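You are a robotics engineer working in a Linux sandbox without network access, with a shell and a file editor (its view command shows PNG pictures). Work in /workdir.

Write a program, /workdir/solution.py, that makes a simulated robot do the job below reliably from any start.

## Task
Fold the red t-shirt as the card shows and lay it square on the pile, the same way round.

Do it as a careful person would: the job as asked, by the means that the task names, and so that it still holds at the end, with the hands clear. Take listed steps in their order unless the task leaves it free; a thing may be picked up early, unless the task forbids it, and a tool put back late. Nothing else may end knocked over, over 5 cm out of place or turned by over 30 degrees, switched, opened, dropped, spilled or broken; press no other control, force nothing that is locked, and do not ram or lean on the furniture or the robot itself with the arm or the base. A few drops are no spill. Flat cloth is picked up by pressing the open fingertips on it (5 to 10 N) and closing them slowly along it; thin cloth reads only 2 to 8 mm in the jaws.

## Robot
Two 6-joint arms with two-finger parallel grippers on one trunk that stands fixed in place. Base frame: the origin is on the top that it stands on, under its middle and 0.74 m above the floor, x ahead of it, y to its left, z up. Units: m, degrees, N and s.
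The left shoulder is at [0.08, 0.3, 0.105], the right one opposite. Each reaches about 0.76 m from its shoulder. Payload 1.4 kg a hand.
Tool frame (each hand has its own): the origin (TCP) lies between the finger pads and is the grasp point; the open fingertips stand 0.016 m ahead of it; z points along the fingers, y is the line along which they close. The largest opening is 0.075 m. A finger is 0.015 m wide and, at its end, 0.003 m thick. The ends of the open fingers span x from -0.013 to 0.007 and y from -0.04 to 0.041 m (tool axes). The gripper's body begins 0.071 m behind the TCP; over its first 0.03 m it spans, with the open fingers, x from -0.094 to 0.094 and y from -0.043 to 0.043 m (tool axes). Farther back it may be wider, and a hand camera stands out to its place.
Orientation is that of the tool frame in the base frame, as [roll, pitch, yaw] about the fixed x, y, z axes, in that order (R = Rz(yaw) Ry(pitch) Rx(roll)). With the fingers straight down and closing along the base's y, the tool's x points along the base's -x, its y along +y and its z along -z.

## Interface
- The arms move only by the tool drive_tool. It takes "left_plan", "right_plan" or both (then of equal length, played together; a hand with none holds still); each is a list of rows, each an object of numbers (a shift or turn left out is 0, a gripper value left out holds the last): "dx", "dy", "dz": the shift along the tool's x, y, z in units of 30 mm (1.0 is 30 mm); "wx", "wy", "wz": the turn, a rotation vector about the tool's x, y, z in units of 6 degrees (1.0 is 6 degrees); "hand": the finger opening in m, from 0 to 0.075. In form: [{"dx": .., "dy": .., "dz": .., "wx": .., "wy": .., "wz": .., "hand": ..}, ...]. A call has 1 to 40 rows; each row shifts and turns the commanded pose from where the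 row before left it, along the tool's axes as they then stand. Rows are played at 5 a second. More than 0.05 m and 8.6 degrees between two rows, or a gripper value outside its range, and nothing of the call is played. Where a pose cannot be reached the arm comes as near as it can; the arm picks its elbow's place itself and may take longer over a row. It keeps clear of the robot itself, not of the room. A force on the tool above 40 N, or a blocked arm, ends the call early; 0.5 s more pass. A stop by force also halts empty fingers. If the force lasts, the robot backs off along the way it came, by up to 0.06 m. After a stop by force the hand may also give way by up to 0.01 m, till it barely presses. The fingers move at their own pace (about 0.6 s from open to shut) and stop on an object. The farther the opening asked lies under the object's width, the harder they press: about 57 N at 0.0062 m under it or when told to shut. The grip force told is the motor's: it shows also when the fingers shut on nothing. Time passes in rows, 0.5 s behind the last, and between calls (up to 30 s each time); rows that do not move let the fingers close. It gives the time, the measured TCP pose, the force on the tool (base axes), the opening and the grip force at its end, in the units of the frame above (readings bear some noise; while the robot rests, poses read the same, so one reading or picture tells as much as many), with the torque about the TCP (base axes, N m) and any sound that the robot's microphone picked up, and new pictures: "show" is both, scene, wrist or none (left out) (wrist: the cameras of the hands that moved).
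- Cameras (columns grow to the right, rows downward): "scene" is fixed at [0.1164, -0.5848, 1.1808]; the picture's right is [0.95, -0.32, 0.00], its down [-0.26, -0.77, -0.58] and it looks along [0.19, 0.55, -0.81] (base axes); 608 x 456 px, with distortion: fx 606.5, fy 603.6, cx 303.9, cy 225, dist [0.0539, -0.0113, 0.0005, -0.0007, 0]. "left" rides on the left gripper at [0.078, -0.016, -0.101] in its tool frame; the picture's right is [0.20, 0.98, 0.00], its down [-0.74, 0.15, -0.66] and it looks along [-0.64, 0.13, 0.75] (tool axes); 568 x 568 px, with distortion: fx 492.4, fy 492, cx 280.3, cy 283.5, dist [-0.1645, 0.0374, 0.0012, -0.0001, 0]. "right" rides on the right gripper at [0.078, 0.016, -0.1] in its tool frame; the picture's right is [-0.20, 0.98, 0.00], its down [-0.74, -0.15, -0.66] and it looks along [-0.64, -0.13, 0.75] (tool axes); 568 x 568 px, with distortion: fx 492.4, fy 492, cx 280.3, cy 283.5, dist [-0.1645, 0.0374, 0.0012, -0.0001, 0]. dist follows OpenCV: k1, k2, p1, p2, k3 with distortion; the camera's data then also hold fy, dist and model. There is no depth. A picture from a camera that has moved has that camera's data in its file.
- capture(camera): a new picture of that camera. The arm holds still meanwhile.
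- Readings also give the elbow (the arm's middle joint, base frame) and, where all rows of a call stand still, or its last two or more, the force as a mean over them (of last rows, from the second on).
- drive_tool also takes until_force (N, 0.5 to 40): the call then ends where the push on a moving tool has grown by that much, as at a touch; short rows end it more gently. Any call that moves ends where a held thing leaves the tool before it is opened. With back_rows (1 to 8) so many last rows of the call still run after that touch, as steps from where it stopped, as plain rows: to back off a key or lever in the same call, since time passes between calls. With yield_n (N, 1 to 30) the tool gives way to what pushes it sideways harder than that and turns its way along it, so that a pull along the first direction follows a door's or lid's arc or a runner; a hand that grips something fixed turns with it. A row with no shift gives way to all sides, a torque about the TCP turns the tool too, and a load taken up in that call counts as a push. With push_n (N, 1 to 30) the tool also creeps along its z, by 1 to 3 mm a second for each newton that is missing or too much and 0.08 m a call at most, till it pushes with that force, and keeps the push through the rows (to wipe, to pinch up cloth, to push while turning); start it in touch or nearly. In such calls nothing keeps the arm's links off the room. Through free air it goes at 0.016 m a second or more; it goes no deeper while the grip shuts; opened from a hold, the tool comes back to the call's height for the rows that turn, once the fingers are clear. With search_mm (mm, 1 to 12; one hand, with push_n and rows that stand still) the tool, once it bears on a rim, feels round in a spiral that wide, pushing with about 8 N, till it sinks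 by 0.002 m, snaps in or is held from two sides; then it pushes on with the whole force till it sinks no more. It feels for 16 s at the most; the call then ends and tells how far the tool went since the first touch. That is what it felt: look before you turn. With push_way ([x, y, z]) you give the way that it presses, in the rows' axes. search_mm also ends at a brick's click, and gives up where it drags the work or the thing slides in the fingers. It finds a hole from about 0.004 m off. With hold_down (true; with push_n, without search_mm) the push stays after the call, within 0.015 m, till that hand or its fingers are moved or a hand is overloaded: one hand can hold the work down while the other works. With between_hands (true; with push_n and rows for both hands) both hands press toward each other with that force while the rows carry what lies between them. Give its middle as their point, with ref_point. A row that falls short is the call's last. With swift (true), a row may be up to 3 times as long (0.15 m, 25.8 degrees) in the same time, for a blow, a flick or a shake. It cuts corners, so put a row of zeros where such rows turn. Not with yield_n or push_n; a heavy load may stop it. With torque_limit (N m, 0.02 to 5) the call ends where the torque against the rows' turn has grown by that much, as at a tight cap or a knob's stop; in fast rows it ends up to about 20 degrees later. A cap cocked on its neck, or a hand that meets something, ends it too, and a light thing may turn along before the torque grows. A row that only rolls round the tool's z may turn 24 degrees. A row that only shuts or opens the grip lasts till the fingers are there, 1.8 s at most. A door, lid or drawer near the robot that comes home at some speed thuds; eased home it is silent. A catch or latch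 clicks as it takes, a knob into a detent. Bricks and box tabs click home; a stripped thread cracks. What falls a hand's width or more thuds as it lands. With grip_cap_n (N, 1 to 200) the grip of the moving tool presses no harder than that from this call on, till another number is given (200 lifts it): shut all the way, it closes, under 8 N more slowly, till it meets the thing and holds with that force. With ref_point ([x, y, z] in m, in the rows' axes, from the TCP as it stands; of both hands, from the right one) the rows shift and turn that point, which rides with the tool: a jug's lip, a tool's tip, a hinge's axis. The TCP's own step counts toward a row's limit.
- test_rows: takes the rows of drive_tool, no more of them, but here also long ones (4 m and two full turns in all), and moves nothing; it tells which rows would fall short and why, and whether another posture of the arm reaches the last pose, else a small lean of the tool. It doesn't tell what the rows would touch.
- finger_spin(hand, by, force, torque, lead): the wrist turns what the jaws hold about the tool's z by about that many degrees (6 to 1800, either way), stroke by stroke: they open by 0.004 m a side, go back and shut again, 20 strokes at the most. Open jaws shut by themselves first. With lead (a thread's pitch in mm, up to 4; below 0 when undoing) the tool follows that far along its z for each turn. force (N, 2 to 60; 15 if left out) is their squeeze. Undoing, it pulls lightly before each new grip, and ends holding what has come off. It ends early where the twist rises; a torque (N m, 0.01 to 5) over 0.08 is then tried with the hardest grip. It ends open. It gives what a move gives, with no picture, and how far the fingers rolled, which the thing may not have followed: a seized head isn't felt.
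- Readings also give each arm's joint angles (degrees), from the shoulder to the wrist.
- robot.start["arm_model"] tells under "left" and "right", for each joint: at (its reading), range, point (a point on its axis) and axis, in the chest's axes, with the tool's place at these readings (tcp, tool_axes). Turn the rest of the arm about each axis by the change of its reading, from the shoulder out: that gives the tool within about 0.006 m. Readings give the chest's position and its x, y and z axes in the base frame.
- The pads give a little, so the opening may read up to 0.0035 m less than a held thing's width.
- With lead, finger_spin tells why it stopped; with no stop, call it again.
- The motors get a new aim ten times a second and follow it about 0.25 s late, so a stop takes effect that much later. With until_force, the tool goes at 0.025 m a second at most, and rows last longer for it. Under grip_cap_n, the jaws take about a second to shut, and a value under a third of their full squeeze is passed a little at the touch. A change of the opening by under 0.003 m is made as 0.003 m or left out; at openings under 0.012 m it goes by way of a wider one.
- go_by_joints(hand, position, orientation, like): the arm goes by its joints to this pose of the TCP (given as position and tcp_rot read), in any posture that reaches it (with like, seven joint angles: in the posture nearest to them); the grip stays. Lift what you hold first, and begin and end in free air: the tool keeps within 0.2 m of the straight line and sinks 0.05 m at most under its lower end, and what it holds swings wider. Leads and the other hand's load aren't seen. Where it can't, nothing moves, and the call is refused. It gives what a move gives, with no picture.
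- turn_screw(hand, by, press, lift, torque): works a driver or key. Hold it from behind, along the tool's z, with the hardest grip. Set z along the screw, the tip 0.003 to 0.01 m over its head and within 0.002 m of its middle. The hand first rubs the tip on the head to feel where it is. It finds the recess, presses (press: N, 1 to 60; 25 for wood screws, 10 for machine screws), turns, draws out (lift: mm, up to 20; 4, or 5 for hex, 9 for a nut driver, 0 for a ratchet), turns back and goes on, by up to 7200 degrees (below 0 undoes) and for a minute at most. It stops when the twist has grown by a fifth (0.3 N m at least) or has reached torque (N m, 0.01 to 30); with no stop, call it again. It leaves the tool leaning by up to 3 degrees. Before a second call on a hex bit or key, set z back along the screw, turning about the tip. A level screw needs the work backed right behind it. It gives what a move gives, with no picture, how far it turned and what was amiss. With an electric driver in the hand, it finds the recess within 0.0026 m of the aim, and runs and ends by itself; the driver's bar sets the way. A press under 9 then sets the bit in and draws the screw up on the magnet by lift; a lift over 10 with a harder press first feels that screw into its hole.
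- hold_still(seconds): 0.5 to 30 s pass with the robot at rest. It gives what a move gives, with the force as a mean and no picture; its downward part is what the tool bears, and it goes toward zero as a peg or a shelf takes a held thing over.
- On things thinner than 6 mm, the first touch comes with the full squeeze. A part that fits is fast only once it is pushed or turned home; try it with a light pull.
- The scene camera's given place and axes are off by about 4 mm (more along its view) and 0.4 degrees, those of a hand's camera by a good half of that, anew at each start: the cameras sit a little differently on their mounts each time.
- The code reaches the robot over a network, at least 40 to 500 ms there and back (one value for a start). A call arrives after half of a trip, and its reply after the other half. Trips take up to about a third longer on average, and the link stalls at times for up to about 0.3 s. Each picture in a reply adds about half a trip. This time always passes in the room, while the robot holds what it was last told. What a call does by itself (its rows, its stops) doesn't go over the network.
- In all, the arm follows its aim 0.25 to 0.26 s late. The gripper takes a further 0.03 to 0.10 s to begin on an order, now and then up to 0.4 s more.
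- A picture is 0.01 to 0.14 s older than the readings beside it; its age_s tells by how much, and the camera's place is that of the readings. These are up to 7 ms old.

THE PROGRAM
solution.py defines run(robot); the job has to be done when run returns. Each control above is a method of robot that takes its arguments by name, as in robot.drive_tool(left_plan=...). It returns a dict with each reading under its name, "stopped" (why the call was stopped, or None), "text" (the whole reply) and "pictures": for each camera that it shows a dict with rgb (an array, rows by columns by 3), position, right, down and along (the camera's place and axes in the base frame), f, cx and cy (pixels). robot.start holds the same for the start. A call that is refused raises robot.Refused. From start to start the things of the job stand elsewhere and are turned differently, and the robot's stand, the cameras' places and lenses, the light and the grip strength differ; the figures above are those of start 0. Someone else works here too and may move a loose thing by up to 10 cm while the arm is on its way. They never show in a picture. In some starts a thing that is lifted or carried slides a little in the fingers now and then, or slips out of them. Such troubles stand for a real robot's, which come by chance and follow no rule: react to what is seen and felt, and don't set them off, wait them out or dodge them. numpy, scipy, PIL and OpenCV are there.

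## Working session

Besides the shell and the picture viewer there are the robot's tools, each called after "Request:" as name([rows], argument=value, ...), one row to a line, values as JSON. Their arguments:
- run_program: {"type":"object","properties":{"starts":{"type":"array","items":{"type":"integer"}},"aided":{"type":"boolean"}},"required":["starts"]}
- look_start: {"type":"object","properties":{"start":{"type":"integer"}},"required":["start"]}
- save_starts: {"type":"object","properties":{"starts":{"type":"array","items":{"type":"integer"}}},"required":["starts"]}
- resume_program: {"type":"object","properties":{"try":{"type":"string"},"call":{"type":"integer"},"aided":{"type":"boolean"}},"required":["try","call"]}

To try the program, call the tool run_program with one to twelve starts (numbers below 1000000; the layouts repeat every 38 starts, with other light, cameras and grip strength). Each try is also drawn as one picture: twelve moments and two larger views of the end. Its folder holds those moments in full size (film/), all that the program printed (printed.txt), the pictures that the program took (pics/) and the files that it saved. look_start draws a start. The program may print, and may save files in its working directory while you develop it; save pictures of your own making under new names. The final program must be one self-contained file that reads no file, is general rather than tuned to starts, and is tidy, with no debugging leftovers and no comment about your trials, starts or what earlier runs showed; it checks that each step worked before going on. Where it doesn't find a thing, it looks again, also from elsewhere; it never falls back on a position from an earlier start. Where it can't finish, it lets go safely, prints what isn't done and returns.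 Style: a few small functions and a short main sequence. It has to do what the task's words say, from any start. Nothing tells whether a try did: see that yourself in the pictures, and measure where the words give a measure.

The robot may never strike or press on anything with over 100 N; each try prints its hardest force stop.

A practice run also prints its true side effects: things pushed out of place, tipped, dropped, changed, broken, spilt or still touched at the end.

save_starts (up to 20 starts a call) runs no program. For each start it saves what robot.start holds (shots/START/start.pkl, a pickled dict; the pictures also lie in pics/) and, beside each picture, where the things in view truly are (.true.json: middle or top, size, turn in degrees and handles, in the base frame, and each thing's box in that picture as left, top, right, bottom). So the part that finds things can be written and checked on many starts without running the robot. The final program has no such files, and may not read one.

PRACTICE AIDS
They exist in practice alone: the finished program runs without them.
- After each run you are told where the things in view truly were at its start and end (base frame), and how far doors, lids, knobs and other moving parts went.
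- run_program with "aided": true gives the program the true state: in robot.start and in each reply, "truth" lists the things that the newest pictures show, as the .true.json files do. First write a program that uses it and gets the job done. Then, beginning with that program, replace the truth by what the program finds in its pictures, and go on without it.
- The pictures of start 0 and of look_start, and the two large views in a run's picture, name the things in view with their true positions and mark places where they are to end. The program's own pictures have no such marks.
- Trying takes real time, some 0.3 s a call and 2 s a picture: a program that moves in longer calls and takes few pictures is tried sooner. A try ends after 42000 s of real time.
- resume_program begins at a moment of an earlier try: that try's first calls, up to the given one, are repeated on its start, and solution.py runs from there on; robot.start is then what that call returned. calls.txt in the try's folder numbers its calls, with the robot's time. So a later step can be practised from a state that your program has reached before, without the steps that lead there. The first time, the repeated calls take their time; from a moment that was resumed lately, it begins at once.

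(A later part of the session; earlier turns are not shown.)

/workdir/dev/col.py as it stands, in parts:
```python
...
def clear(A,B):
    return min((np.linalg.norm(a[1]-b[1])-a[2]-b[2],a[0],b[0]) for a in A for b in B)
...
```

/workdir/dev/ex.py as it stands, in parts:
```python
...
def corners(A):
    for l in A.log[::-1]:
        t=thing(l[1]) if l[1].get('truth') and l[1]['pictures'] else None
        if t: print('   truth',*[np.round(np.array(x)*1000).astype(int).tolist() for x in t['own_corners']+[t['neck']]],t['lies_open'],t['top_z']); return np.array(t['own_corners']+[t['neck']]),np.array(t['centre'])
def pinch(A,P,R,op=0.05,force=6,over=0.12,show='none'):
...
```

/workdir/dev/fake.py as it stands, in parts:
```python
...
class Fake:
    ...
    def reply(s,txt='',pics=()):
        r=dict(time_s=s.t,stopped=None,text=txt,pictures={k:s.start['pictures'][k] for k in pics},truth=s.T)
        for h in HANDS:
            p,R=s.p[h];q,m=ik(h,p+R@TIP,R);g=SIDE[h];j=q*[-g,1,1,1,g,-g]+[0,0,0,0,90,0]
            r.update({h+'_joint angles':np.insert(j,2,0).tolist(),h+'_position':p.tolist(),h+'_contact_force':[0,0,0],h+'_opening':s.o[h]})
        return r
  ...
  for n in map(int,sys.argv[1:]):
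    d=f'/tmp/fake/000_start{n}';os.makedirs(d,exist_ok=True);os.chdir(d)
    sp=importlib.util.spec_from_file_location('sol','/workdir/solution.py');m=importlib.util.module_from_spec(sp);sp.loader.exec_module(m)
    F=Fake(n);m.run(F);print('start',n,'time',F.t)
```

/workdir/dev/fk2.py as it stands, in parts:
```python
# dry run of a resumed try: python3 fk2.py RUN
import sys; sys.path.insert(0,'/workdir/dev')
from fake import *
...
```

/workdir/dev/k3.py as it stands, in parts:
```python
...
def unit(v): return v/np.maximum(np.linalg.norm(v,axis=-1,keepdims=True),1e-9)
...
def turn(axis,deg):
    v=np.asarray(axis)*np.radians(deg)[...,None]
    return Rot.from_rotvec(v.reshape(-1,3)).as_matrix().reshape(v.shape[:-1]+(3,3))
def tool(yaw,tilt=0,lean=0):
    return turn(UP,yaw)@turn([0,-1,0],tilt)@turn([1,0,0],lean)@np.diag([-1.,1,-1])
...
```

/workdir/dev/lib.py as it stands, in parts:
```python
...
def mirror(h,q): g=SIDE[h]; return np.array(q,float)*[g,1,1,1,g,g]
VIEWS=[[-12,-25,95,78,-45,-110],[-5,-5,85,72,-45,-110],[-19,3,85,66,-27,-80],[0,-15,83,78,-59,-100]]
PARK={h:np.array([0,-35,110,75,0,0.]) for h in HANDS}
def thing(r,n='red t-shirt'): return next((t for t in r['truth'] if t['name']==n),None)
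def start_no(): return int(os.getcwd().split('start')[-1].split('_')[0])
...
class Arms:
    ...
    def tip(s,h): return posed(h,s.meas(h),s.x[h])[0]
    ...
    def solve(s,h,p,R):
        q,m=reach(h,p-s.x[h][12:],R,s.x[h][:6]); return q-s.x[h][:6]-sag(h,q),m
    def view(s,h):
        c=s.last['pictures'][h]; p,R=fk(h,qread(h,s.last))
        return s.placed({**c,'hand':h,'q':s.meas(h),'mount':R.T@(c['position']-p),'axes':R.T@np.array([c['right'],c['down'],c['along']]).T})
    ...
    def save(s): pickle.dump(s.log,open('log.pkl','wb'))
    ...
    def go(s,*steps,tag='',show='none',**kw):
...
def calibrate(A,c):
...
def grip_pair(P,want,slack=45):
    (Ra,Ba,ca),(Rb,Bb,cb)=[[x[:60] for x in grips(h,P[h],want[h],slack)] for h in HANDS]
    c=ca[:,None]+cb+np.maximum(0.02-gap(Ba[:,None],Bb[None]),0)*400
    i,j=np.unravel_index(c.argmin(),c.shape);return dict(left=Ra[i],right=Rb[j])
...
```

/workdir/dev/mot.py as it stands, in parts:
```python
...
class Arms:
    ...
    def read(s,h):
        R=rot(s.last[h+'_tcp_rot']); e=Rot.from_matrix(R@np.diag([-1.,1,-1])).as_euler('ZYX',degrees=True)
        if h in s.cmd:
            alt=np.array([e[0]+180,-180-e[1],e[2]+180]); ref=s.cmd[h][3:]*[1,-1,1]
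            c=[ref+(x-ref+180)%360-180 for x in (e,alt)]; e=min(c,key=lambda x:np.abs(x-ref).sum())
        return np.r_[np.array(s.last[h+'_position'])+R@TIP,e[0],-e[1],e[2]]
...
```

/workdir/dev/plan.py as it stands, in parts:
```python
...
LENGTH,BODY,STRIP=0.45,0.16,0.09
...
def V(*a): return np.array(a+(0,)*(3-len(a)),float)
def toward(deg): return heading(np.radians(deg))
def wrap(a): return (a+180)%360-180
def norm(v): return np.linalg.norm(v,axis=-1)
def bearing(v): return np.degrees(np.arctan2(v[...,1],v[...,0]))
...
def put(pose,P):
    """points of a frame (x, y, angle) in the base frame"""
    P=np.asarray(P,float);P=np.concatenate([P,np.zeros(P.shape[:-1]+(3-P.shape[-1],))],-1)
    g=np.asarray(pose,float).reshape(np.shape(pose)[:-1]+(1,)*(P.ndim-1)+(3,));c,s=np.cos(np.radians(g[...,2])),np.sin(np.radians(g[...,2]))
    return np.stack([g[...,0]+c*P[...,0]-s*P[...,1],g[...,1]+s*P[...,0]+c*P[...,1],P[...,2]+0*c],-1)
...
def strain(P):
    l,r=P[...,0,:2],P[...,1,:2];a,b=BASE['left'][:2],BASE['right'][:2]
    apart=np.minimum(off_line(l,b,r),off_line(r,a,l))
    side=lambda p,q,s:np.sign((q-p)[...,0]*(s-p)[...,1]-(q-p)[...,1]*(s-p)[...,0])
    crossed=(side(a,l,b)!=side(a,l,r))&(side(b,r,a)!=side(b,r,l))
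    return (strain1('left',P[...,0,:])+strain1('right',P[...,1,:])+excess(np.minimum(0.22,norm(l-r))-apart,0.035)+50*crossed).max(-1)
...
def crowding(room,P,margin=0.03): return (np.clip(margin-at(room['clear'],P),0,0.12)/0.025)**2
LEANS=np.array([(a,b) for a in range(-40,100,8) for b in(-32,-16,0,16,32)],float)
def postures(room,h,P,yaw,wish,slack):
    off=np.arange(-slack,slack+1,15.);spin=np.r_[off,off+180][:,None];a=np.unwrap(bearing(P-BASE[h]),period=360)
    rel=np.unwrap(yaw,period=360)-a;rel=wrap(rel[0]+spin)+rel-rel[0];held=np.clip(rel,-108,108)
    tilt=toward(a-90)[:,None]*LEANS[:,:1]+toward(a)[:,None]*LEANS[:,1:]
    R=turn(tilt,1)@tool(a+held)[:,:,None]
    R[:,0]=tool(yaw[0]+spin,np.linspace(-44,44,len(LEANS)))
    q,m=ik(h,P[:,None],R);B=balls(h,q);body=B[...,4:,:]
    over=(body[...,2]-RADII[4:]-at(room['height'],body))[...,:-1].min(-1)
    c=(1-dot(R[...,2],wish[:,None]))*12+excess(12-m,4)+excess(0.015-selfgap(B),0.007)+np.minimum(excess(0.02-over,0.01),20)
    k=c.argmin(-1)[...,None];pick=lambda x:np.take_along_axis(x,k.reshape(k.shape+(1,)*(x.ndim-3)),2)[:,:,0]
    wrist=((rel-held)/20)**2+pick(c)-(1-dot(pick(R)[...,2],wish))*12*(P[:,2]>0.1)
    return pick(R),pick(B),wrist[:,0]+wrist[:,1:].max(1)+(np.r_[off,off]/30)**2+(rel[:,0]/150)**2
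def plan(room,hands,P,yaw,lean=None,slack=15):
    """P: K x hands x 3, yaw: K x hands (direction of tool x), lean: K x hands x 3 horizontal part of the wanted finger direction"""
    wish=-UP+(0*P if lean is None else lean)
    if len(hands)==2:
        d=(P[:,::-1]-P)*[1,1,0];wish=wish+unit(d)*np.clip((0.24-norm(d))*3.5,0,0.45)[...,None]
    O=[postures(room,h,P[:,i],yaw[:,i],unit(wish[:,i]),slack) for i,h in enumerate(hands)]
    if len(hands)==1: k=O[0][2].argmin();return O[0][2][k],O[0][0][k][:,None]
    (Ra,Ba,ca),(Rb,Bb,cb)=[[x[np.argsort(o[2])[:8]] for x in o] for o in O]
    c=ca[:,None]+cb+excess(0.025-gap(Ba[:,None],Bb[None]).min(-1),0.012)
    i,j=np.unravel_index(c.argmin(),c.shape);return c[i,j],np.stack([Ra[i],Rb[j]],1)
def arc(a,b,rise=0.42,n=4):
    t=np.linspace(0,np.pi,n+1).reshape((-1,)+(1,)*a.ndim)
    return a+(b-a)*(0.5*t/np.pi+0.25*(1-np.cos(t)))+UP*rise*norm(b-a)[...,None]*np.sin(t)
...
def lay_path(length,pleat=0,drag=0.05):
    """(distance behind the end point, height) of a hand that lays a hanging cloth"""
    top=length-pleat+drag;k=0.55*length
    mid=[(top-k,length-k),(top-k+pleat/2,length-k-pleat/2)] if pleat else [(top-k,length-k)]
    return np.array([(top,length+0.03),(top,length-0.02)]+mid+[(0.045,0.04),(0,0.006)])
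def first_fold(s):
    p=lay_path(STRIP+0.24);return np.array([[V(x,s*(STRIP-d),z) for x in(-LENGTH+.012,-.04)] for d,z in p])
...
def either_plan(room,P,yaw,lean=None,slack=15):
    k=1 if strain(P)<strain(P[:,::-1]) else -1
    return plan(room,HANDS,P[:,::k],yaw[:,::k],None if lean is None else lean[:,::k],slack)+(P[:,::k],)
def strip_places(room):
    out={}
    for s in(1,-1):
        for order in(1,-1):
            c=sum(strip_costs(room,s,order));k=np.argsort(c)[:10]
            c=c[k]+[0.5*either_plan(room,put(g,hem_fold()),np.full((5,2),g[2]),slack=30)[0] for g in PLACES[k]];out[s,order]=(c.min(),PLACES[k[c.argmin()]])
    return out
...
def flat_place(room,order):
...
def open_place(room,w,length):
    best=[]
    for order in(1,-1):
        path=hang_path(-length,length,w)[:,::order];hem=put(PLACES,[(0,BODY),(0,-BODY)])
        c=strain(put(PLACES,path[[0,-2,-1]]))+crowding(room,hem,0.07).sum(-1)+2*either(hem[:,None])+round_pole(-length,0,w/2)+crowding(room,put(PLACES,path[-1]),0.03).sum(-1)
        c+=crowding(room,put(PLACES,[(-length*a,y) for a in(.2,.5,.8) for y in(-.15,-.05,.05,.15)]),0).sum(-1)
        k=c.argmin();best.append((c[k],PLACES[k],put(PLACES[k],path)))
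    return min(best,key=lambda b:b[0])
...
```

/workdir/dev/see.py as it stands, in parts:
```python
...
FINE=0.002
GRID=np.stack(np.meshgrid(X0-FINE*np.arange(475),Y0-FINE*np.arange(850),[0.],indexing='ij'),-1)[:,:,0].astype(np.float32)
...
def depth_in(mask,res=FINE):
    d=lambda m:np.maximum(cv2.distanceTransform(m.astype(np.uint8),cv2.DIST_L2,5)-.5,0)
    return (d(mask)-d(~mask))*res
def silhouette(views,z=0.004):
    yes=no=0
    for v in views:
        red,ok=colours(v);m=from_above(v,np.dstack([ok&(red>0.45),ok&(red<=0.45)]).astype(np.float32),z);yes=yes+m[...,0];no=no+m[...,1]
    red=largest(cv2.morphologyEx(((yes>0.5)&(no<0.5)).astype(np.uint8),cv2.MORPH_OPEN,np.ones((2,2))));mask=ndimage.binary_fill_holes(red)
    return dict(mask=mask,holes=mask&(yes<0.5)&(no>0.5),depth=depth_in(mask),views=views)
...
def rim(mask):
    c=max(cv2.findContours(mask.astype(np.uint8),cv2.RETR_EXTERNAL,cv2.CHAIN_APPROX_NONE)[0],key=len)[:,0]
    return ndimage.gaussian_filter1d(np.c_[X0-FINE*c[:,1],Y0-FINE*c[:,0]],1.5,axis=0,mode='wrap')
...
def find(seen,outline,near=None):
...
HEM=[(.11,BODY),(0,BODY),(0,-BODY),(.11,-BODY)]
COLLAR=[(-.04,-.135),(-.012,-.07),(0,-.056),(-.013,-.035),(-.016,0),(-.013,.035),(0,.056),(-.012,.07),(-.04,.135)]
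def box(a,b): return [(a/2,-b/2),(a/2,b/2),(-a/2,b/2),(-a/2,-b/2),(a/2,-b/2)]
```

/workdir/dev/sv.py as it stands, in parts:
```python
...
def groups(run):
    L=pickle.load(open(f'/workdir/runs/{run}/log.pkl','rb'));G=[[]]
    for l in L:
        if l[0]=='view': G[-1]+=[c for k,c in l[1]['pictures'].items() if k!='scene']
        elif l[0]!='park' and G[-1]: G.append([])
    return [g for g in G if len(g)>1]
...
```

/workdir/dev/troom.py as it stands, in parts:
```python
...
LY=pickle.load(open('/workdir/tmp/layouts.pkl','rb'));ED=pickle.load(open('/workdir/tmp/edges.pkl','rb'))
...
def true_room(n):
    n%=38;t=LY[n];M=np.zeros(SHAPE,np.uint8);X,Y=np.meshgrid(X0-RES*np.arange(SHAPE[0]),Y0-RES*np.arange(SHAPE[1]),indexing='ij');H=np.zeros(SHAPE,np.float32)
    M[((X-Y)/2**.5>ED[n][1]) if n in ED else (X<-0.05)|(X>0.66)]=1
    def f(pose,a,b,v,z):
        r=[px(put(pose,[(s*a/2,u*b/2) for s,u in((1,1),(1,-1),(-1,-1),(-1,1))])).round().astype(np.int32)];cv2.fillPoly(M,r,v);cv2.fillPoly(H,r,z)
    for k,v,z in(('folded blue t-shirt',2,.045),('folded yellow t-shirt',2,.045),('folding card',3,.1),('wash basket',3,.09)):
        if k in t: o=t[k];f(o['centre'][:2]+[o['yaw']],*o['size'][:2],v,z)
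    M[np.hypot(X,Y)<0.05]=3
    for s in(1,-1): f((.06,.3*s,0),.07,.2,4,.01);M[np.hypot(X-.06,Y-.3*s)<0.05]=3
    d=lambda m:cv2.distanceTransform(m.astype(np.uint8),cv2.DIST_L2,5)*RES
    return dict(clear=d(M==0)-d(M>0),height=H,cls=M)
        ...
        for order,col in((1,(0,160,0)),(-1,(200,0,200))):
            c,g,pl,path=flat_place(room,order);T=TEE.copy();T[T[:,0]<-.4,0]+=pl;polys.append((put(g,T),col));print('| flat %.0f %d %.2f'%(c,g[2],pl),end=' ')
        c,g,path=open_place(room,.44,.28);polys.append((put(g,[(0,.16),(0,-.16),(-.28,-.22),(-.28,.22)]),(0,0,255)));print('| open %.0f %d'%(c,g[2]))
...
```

View /workdir/tmp/t.png

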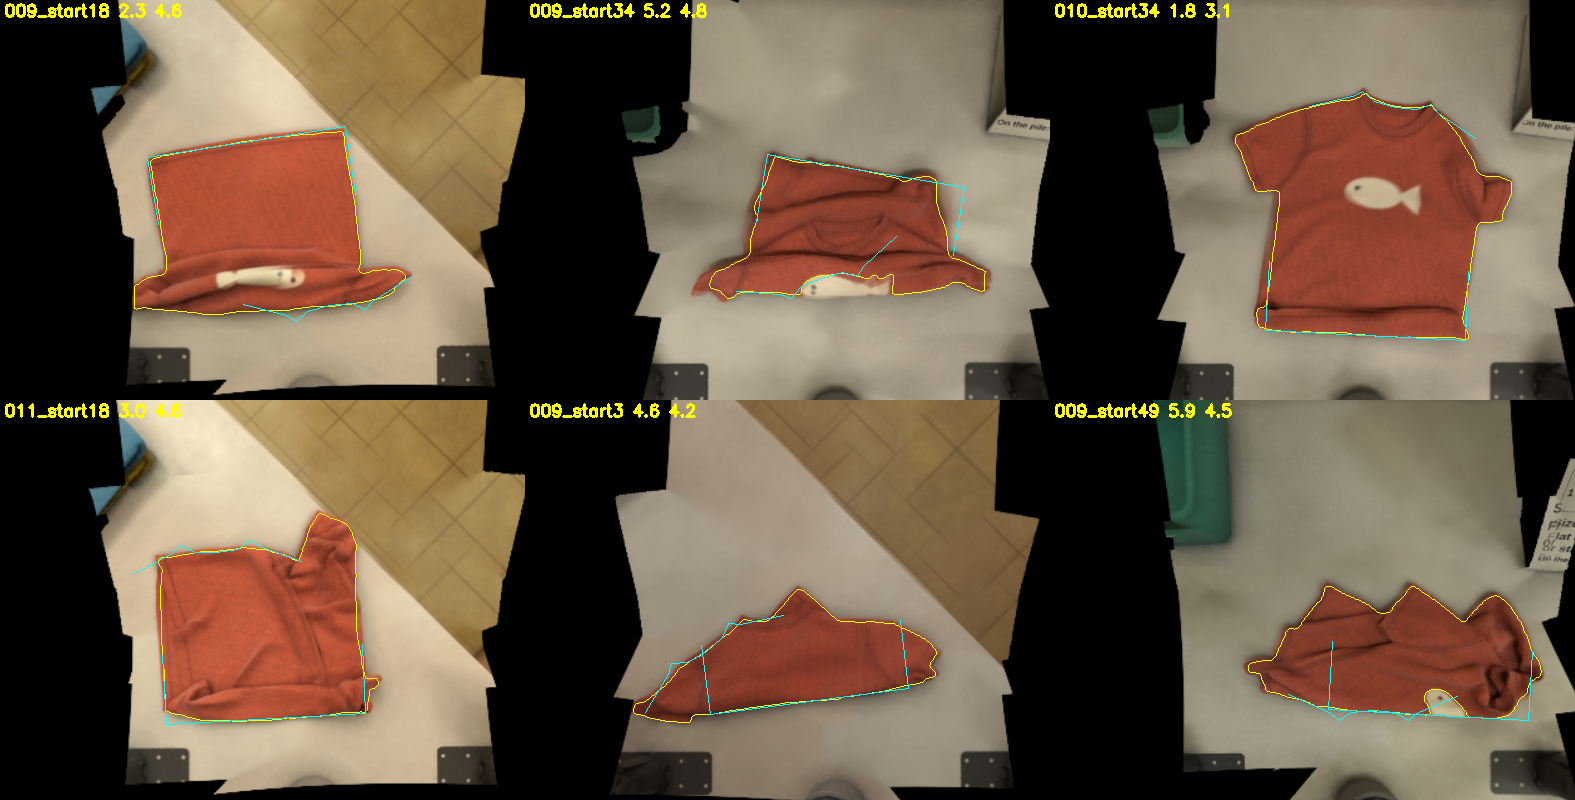

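```bash
cd /workdir/dev; python3 - <<'E'
s=open('plan.py').read()
s=s.replace("def postures(room,h,P,yaw,wish,slack):","def postures(room,h,P,yaw,wish,slack,scoop):")
s=s.replace("R[:,0]=tool(yaw[0]+spin,np.linspace(-44,44,len(LEANS)))","R[:,0]=turn(np.cross(-UP,scoop),1)@tool(yaw[0]+spin,np.linspace(-44,44,len(LEANS)))")
s=s.replace("def plan(room,hands,P,yaw,lean=None,slack=15):","def plan(room,hands,P,yaw,lean=None,slack=15,scoop=np.zeros(3)):")
s=s.replace("unit(wish[:,i]),slack)","unit(wish[:,i]),slack,scoop)")
open('plan.py','w').write(s)
E
cat > job.py <<'E'
from see import *
import troom
def survey(A):
    q=A.quiet;A.quiet=True;V=[]
    A.go({**PARK,'lo':0.075,'ro':0.075},tag='park',show='scene')
    for h in HANDS:
        for v in VIEWS[:2]: A.go({h:mirror(h,v)},tag='view',show='wrist');V.append(A.view(h))
        A.go({h:PARK[h]},tag='park')
    A.quiet=q;A.save();return silhouette(V)
def truth(A):
    for l in A.log[::-1]:
        t=thing(l[1]) if l[1].get('truth') and l[1]['pictures'] else None
        if t: print('   truth',*[np.round(np.array(x)*1000).astype(int).tolist() for x in t['own_corners']+[t['neck']]],t['lies_open'],t['top_z']); return np.array(t['own_corners']+[t['neck']])
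def step(hands,P,R,**k): return {**{h:(P[i],R[i]) for i,h in enumerate(hands)},**k}
def jaws(hands,o): return {h[0]+'o':o for h in hands}
def pinch(A,hands,P,R,o=0.03,force=6):
    A.go({**{h:A.solve(h,P[i]+0.11*UP,R[i])[0] for i,h in enumerate(hands)},**jaws(hands,o)},tag='hover',show='wrist')
    A.go(step(hands,P+0.03*UP,R,v=0.2),step(hands,P+0.002*UP,R,n=2),step(hands,P,R,n=1,press=force),tag='down',show='wrist')
    A.go(jaws(hands,0),step(hands,P+0.025*UP,R,n=2),tag='close',show='wrist')
    return all(A.last[h+'_opening']>0.001 for h in hands)
def follow(A,hands,P,R,v=0.15,tag='move',show='scene'): A.go(*[step(hands,p,r,v=v,w=60) for p,r in zip(P,R)],tag=tag,show=show)
def let_go(A,hands,P,R,away,o=0.03):
    A.go(jaws(hands,o),step(hands,P+0.02*away+0.015*UP,R,n=2),step(hands,P+0.04*away+0.11*UP,R),tag='let go',show='wrist')
def span(A): return norm(A.tip('left')-A.tip('right'))
def hang_plan(room,P0,yaw0,path,slack):
    """pinch at P0, lift, and lay along path; yaw0 is the fingers' heading at the pinch"""
    P=np.r_[[P0],[0.65*P0*[1,1,0]+0.35*path[0]*[1,1,0]+0.5*path[0,0,2]*UP],path];a=np.unwrap(bearing(P[:,0]-P[:,1]),period=360)
    trail=unit((path[0]-path[-1])*[1,1,0]);lean=np.zeros(P.shape);lean[-2:]=0.45*trail
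    c,R=plan(room,HANDS,P,yaw0+(a-a[0])[:,None],lean,slack);print('   plan %.1f'%c);return P,R,-trail
def narrowed(P,w):
    m=P.mean(-2,keepdims=True);return m+unit(P-m)*w/2
def lay(A,P,R,away,lifted=False,o=0.03):
    if not lifted: follow(A,HANDS,P[1:3],R[1:3],0.2,'lift')
    follow(A,HANDS,P[3:],R[3:],0.15,'lay');let_go(A,HANDS,P[-1],R[-1],away,o)
def open_by_tips(A,room,P0,out):
    c,g,path=open_place(room,0.44,0.28);path[0,:,2]=0.4
    R0=grip_pair(dict(zip(HANDS,P0)),dict(zip(HANDS,bearing(out))));pinch(A,HANDS,P0,[R0[h] for h in HANDS],0.045)
    R=plan(room,HANDS,np.r_[[P0],path],np.tile(bearing(path[0,0]-path[0,1])-90,(len(path)+1,2)),slack=0)[1][1:]
    up=narrowed(0.5*(P0+path[0]),0.24);follow(A,HANDS,[up],[[tool(az(h,p)) for h,p in zip(HANDS,up)]],0.25,'lift','none')
    R=np.array([[tool(az(h,p)) for h,p in zip(HANDS,ps)] for ps in path])
    for w in np.arange(0.37,0.52,0.035):
        follow(A,HANDS,[narrowed(path[0],w)],R[:1],0.25,'taut','none')
        if w-span(A)>0.016: break
    P=narrowed(path,span(A)-0.005);follow(A,HANDS,P[1:],R[1:],0.15,'lay');let_go(A,HANDS,P[-1],R[-1],unit((P[-1]-P[0])*[1,1,0]),0.045)
def lay_by_hem(A,room,corners,inside,flip,edge):
    """corners: the two hem corners; inside: a point of the cloth"""
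    P0=corners if strain(corners[None])<strain(corners[None,::-1]) else corners[::-1]
    u=unit(P0[1]-P0[0]);n=np.cross(UP,u);side=np.sign(dot(n,inside-P0[0]));n*=side
    P0=P0+(0.008 if edge else 0.014)*n+(0.014 if edge else 0.02)*np.array([u,-u])
    order=int(-side if flip else side);c,g,pleat,path=flat_place(room,order);print('   flat %.0f'%c,g.round(2),pleat,order)
    P,R,away=hang_plan(room,P0,np.full(2,bearing(u if edge else n)),narrowed(path,0.285 if edge else 0.255),15)
    pinch(A,HANDS,P[0],R[0],0.035 if edge else 0.03);lay(A,P,R,away);return g,pleat
def fold_first(A,room,seen,g,pleat):
    collar,c1=find(seen,COLLAR,g);hem,c2=find(seen,HEM,np.r_[put(g,V(pleat-LENGTH))[:2],g[2]]);print('   collar',collar.round(3),'%.1f'%(c1*1e3),'hem',hem.round(3),'%.1f'%(c2*1e3),'print',seen['holes'].sum())
    best=[]
    for (s,o),(cost,place) in room['strips'].items():
        P0=np.array([put(hem,V(.013,-s*STRIP)),put(collar,V(-.036,-s*STRIP))])[::o]
        best.append((cost+2*strain(P0[None])+crowding(room,P0,0.04).sum(),s,o,P0,place))
    c,s,o,P0,place=min(best,key=lambda b:b[0]);print('   first %.0f'%c,s,o,place.round(2))
    P,R,away=hang_plan(room,P0,np.array([hem[2],collar[2]])[::o],put(place,first_fold(s))[:,::o],15)
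    pinch(A,HANDS,P[0],R[0]);follow(A,HANDS,P[1:3],R[1:3],0.2,'lift');w=norm(P[2,0]-P[2,1]);print('   lag %.3f'%(w-span(A)))
    lay(A,P,R,away,True);return place,s
def extreme(seen,g,direction,zone=lambda p:p[:,0]<1):
    p=(put((0,0,-g[2]),rim(seen['mask'])-g[:2]));p=p[zone(p)];return p[dot(p,V(*direction)).argmax()]
def fold(A,room,P,yaw,slack,o,v=0.12):
    way=unit((P[-1]-P[0])*[1,1,0]);lean=np.zeros(P.shape);lean[-2:]=-0.45*way
    c,R,P=either_plan(room,P,np.full(P.shape[:2],yaw),lean,slack);print('   plan %.1f'%c)
    pinch(A,HANDS,P[0],R[0],o);follow(A,HANDS,P[1:3],R[1:3],v,'raise');follow(A,HANDS,P[3:],R[3:],v,'fold');let_go(A,HANDS,P[-1],R[-1],way,o)
def fold_second(A,room,seen,g,s,edge):
    g,c=find(seen,[(-.04,s*STRIP),(-LENGTH,s*STRIP),(-LENGTH,-s*.13)][::s],g)
    hem=extreme(seen,g,(-1,-s));cuff=extreme(seen,g,(.3,-s));print('   half',g.round(3),'%.1f'%(c*1e3),hem.round(3),cuff.round(3),extreme(seen,g,(1,0)).round(3))
    a=np.array([hem+V(.014,s*.008),cuff+V(-.015,s*.012)] if edge else [hem+V(.02,s*.012),cuff+V(-.018,s*.02)])
    fold(A,room,put(g,arc(a,a*[1,-1,1]+V(0,-2*s*STRIP,.008))),g[2]+(0 if edge else 90),15,0.035 if edge else 0.03);return g
def fold_hem(A,room,seen,g,edge):
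    g,c=find(seen,[(-.04,STRIP),(-LENGTH,STRIP),(-LENGTH,-STRIP),(-.04,-STRIP)],g)
    l,r,top=extreme(seen,g,(-1,1)),extreme(seen,g,(-1,-1)),extreme(seen,g,(1,0));print('   strip',g.round(3),'%.1f'%(c*1e3),l.round(3),r.round(3),top.round(3))
    a=np.array([l+V(.008,-.016),r+V(.008,.016)] if edge else [l+V(.014,-.016),r+V(.014,.016)])
    fold(A,room,put(g,arc(a,a*[0,1,0]+V(top[0]-.035,0,.018))),g[2]+(90 if edge else 0),15,0.035 if edge else 0.03,0.15);return np.r_[put(g,V(top[0]-.11))[:2],g[2]]
def transfer(A,room,seen,g,pile,tip=10,o=0.06,inset=0.018):
    g,c=find(seen,box(.22,.18),g);print('   packet',g.round(3),'%.1f'%(c*1e3),*[extreme(seen,g,d).round(3)[:2] for d in((1,0),(-1,0),(0,1),(0,-1))])
    h='left' if pile[1]>0 else 'right';best=[]
    for s in(1,-1):
        edge=extreme(seen,g,(0,s),lambda p:np.abs(p[:,0])<0.015)[1]
        up=put(g,[V(0,edge-s*inset,0.002),V(0,s*.05,.1),V(0,0,.23)]);down=put(pile,[V(0,-s*(STRIP-.02-d),z+.055) for d,z in lay_path(0.16,0,0.01)])
        P=np.r_[up,[(up[-1]+down[0])/2],down][:,None];t=wrap(pile[2]-g[2])
        for t in(t,t-360*np.sign(t)):
            yaw=g[2]+t*np.array([0,0,0,.5,1,1,1,1,1])[:,None];lean=np.zeros(P.shape);n=toward(pile[2]+90*s);lean[-2:]=0.9*n
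            best.append(plan(room,[h],P,yaw,lean,0,tip*toward(g[2]-90*s))+(P,-n,s))
    c,R,P,away,s=min(best,key=lambda b:b[0]);print('   plans',[round(b[0],1) for b in best])
    pinch(A,[h],P[0],R[0],o,8);follow(A,[h],P[1:3],R[1:3],.12,'lift');follow(A,[h],P[3:5],R[3:5],.15,'carry');follow(A,[h],P[5:],R[5:],.1,'lay')
    A.go(jaws([h],0.04),step([h],P[-1]+0.04*away+0.01*UP,R[-1],v=.08),step([h],P[-1]+0.05*away+0.1*UP,R[-1]),tag='let go',show='both')
    for t in(-15,15):
        p=V(*pile[:2],.3)-0.1*toward(az(h,pile)+t);A.go({h:A.solve(h,p,tool(az(h,p)+np.sign(t)*90))[0],**jaws([h],.075)},tag='view',show='both')
    truth(A);A.save()
E
cat > ../solution.py <<'E'
import sys; sys.path.insert(0,'/workdir/dev')
from job import *
def run(robot):
    A=Arms(robot); n=start_no(); T=troom.LY[n%38]; room=troom.true_room(n); room['strips']=strip_places(room)
    k=[18,16,11,34,26,3,7,13,21,17,8,15].index(n);e1,e2,e3=k%2,k//2%2,k//4%2
    t=T['red t-shirt'];c=np.array(t['centre']); C=np.array(t['own_corners']+[t['neck']])
    A.go({**PARK},tag='park'); calibrate(A,c); A.quiet=False
    C=truth(A);S=turn(UP,bearing(C[2]-C[3])-bearing(V(0.046,0.178)))
    P0=np.array([C[2]+S@[-0.008,0.006,0],C[3]+S@[0.012,-0.014,0]])*[1,1,0];out=np.array([S@[.7,.7,0],S@[.1,-1,0]]);k=1 if P0[0,1]>P0[1,1] else -1
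    open_by_tips(A,room,P0[::k],out[::k]);seen=survey(A);C=truth(A)
    mid=(C[2]+C[3])/2;up=np.cross(C[1]-C[0],mid-C[0])[2]<0
    print('   face up',up,e1,e2,e3)
    g,pleat=lay_by_hem(A,room,C[:2]*[1,1,0],mid,not up,e1);seen=survey(A);truth(A)
    g,s=fold_first(A,room,seen,g,pleat);seen=survey(A);truth(A)
    g=fold_second(A,room,seen,g,s,e2);seen=survey(A);truth(A)
    g=fold_hem(A,room,seen,g,e3);seen=survey(A);truth(A)
    b=T['folded blue t-shirt'];transfer(A,room,seen,g,np.r_[b['centre'][:2],b['yaw']+90])
E
python3 -c "
import numpy as np
C=np.array([[189, 143, 28],[170, -144, 7],[376, -222, 1],[458, 204, 9]]);print(np.cross(C[1]-C[0],(C[2]+C[3])/2-C[0])[2])"
```

```text
68324.0
```

```bash
cd /workdir/dev; sed -i 's/mid-C\[0\])\[2\]<0/mid-C[0])[2]>0/' ../solution.py; cat > fk3.py <<'E'
# dry run with ideal silhouettes
import sys; sys.path.insert(0,'/workdir/dev')
from fake import *
import job,troom
from see import *
S={}
def synth(poly):
    m=np.zeros(GRID.shape[:2],np.uint8);cv2.fillPoly(m,[(np.stack([Y0-poly[:,1],X0-poly[:,0]],-1)/FINE).round().astype(np.int32)],1);m=m>0
    return dict(mask=m,holes=m&False,depth=depth_in(m),views=[])
def hook(name,f):
    g=getattr(job,name)
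    def w(*a,**k): r=g(*a,**k);f(r,a);return r
    setattr(job,name,w)
def s1(r,a):
    g=open_place(a[1],.44,.28)[1];C=put(g,[(0,.16),(0,-.16),(-.28,-.22),(-.28,.22),(-.2,0)]);S['poly']=C[:4];S['C']=C[[1,0,3,2,4]] if S['flip'] else C
def s2(r,a): T=TEE.copy();T[T[:,0]<-.4,0]+=r[1];S['poly']=put(r[0],T)
def s3(r,a): T=TEE.copy();T[:,1]=r[1]*np.minimum(r[1]*T[:,1],STRIP);S['poly']=put(r[0],T)
def s4(r,a): T=TEE.copy();T[:,1]=np.clip(T[:,1],-STRIP,STRIP);S['poly']=put(r,T)
def s5(r,a): S['poly']=put(r,box(.22,.18))
for n,f in zip(('open_by_tips','lay_by_hem','fold_first','fold_second','fold_hem'),(s1,s2,s3,s4,s5)): hook(n,f)
sv=job.survey;job.silhouette=lambda V:synth(S['poly'])
tr=job.truth;job.truth=lambda A:S['C'] if 'C' in S else tr(A)
note=Arms.note
def quiet(s,*a,**k): s.quiet=True;note(s,*a,**k)
Arms.note=quiet;Arms.save=lambda s:0
for a in sys.argv[1:]:
    n=int(a.rstrip('f'));S.clear();S['flip']=a[-1]=='f';d=f'/tmp/fake/000_start{n}';os.makedirs(d,exist_ok=True);os.chdir(d)
    sp=importlib.util.spec_from_file_location('sol','/workdir/solution.py');m=importlib.util.module_from_spec(sp);sp.loader.exec_module(m)
    F=Fake(n);print('START',a);m.run(F);print('time',F.t)
E
python3 fk3.py 18 18f 34 34f 2>&1 | cut -c1-170
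```

```text
START 18
   truth [298, 12, 2] [328, 99, 2] [319, 139, 1] [245, -28, 1] [191, 141, 2] 0.2 0.073
   face up False 0 0 0
   flat 13 [ 0.46  0.11 22.5 ] 0.1 1
   plan 1.0
48 lay     t=88.8 real=0 rows=25S l[99, 93, 6] e[-2, 0, 0] F[0, 0, 0] o0.0 r[197, -142, 6] e[1, 1, 0] F[0, 0, 0] o0.0 left SELF
49 let go  t=90.5 real=0 rows=5S l[62, 78, 116] e[-3, 0, 3] F[0, 0, 0] o0.03 r[160, -157, 116] e[1, 0, 5] F[0, 0, 0] o0.03 left SELF right SELF
   collar [ 0.464  0.107 22.747] 1.4 hem [ 0.136 -0.029 22.457] 0.5 print 0
   first 10 1 -1 [ 0.34  0.29 67.5 ]
   plan 1.6
   lag 0.002
62 let go  t=119.8 real=0 rows=5S l[205, 298, 116] e[-1, -1, 2] F[0, 0, 0] o0.03 r[52, -70, 116] e[-2, 0, 5] F[0, 0, 0] o0.03 right SELF
   half [ 0.339  0.285 67.466] 0.5 [-0.448 -0.16   0.   ] [-0.11  -0.248  0.   ] [ 0.    -0.058  0.   ]
   plan 0.6
75 let go  t=146.1 real=0 rows=5S l[208, 201, 118] e[-1, -1, 5] F[0, 0, 0] o0.03 r[167, -107, 118] e[1, 0, 5] F[0, 0, 0] o0.03 left SELF
   strip [ 0.338  0.284 67.539] 0.9 [-0.447  0.089  0.   ] [-0.449 -0.089  0.   ] [-0.    -0.054  0.   ]
   plan 8.9
83 hover   t=162.9 real=0 rows=13S l[106, -88, 110] e[-3, 0, -3] F[0, 0, 0] o0.03 r[240, -145, 110] e[1, 0, -1] F[0, 0, 0] o0.03 ARMS
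   packet [ 0.297  0.182 67.608] 1.3 [ 0.11  -0.081] [-0.11  -0.086] [-0.097  0.092] [-0.086 -0.09 ]
   plans [np.float64(5.4), np.float64(45.0), np.float64(1.1), np.float64(42.0)]
time 210.39999999999736
START 18f
   truth [298, 12, 2] [328, 99, 2] [319, 139, 1] [245, -28, 1] [191, 141, 2] 0.2 0.073
   face up True 0 0 0
   flat 27 [  0.25   0.14 135.  ] 0.16 -1
   plan 4.6
   collar [  0.247   0.138 134.793] 1.3 hem [ 4.5600e-01 -7.0000e-02  1.3532e+02] 0.7 print 0
   first 14 1 -1 [ 0.34  0.29 67.5 ]
   plan 27.5
57 hover   t=108.1 real=0 rows=11 l[336, 176, 110] e[0, 0, -2] F[0, 0, 0] o0.03 r[510, 3, 110] e[3, 3, -3] F[0, 0, 0] o0.03 ARMS
58 down    t=110.0 real=0 rows=6 l[336, 176, 0] e[-9, 2, -16] F[0, 0, 0] o0.03 r[510, 3, 0] e[-13, 0, -29] F[0, 0, 0] o0.03 ARMS
59 close   t=111.3 real=0 rows=3 l[336, 176, 25] e[2, -1, 7] F[0, 0, 0] o0.0 r[510, 3, 25] e[-1, 1, -2] F[0, 0, 0] o0.0 ARMS
   lag -0.006
   half [ 0.339  0.285 67.466] 0.5 [-0.448 -0.16   0.   ] [-0.11  -0.248  0.   ] [ 0.    -0.058  0.   ]
   plan 0.6
75 let go  t=147.3 real=0 rows=5S l[208, 201, 118] e[-1, -1, 5] F[0, 0, 0] o0.03 r[167, -107, 118] e[1, 0, 5] F[0, 0, 0] o0.03 left SELF
   strip [ 0.338  0.284 67.539] 0.9 [-0.447  0.089  0.   ] [-0.449 -0.089  0.   ] [-0.    -0.054  0.   ]
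   plan 8.9
83 hover   t=164.1 real=0 rows=13S l[106, -88, 110] e[-3, 0, -3] F[0, 0, 0] o0.03 r[240, -145, 110] e[1, 0, -1] F[0, 0, 0] o0.03 ARMS
   packet [ 0.297  0.182 67.608] 1.3 [ 0.11  -0.081] [-0.11  -0.086] [-0.097  0.092] [-0.086 -0.09 ]
   plans [np.float64(5.4), np.float64(45.0), np.float64(1.1), np.float64(42.0)]
time 211.59999999999732
START 34
   truth [158, -47, 2] [161, -139, 2] [182, -174, 1] [195, 9, 1] [304, -131, 2] 0.21 0.073
   face up False 1 1 0
   flat 9 [ 0.46  0.11 22.5 ] 0.1 1
   plan 2.6
49 let go  t=91.7 real=0 rows=5S l[56, 92, 116] e[-2, 0, 5] F[0, 0, 0] o0.03 r[165, -171, 116] e[1, -1, 2] F[0, 0, 0] o0.03 left SELF
   collar [ 0.464  0.107 22.747] 1.4 hem [ 0.136 -0.029 22.457] 0.5 print 0
   first 7 1 -1 [  0.19   0.2  112.5 ]
   plan 1.0
   lag -0.003
   half [  0.189   0.193 112.72 ] 0.5 [-0.448 -0.159  0.   ] [-0.11  -0.248  0.   ] [0.001 0.053 0.   ]
   plan 0.6
   strip [  0.19    0.192 112.699] 0.8 [-0.448  0.089  0.   ] [-0.448 -0.089  0.   ] [0.001 0.053 0.   ]
   plan 6.2
   packet [2.32000e-01 9.00000e-02 1.13024e+02] 1.0 [0.112 0.068] [-0.11  -0.079] [-0.099  0.09 ] [-0.049 -0.09 ]
   plans [np.float64(126.6), np.float64(393.2), np.float64(1.5), np.float64(93.7)]
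UNREACHABLE right [ 0.096 -0.407  0.161] -1.9629936283726295
Traceback (most recent call last):
  File "/workdir/dev/fk3.py", line 29, in <module>
    F=Fake(n);print('START',a);m.run(F);print('time',F.t)
                               ~~~~~^^^
  File "/workdir/solution.py", line 17, in run
    b=T['folded blue t-shirt'];transfer(A,room,seen,g,np.r_[b['centre'][:2],b['yaw']+90])
                               ~~~~~~~~^^^^^^^^^^^^^^^^^^^^^^^^^^^^^^^^^^^^^^^^^^^^^^^^^^
  File "/workdir/dev/job.py", line 91, in transfer
    A.go(jaws([h],0.04),step([h],P[-1]+0.04*away+0.01*UP,R[-1],v=.08),step([h],P[-1]+0.05*away+0.1*UP,R[-1]),tag='let go',show='both')
    ~~~~^^^^^^^^^^^^^^^^^^^^^^^^^^^^^^^^^^^^^^^^^^^^^^^^^^^^^^^^^^^^^^^^^^^^^^^^^^^^^^^^^^^^^^^^^^^^^^^^^^^^^^^^^^^^^^^^^^^^^^^^^^^^^^
  File "/workdir/dev/lib.py", line 112, in go
    s.last=s.r.drive_tool(**{h+'_plan':rows[h][k:k+40] for h in used},show=show if k+40>=N else 'none',**kw)
           ~~~~~~~~~~~~~~^^^^^^^^^^^^^^^^^^^^^^^^^^^^^^^^^^^^^^^^^^^^^^^^^^^^^^^^^^^^^^^^^^^^^^^^^^^^^^^^^^^
  File "/workdir/dev/fake.py", line 24, in drive_tool
    if np.linalg.norm(d)>0.05*(1+2*swift) or np.linalg.norm(a)>8.6*(1+2*swift): raise Refused(f'row {i} {h} {d} {a}')
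                                                                                ^^^^^^^^^^^^^^^^^^^^^^^^^^^^^^^^^^^^^
fake.Refused: row 23 right [-0.00417219  0.00981094  0.00256461] [73.05711547 18.99459726 -3.86253079]
```

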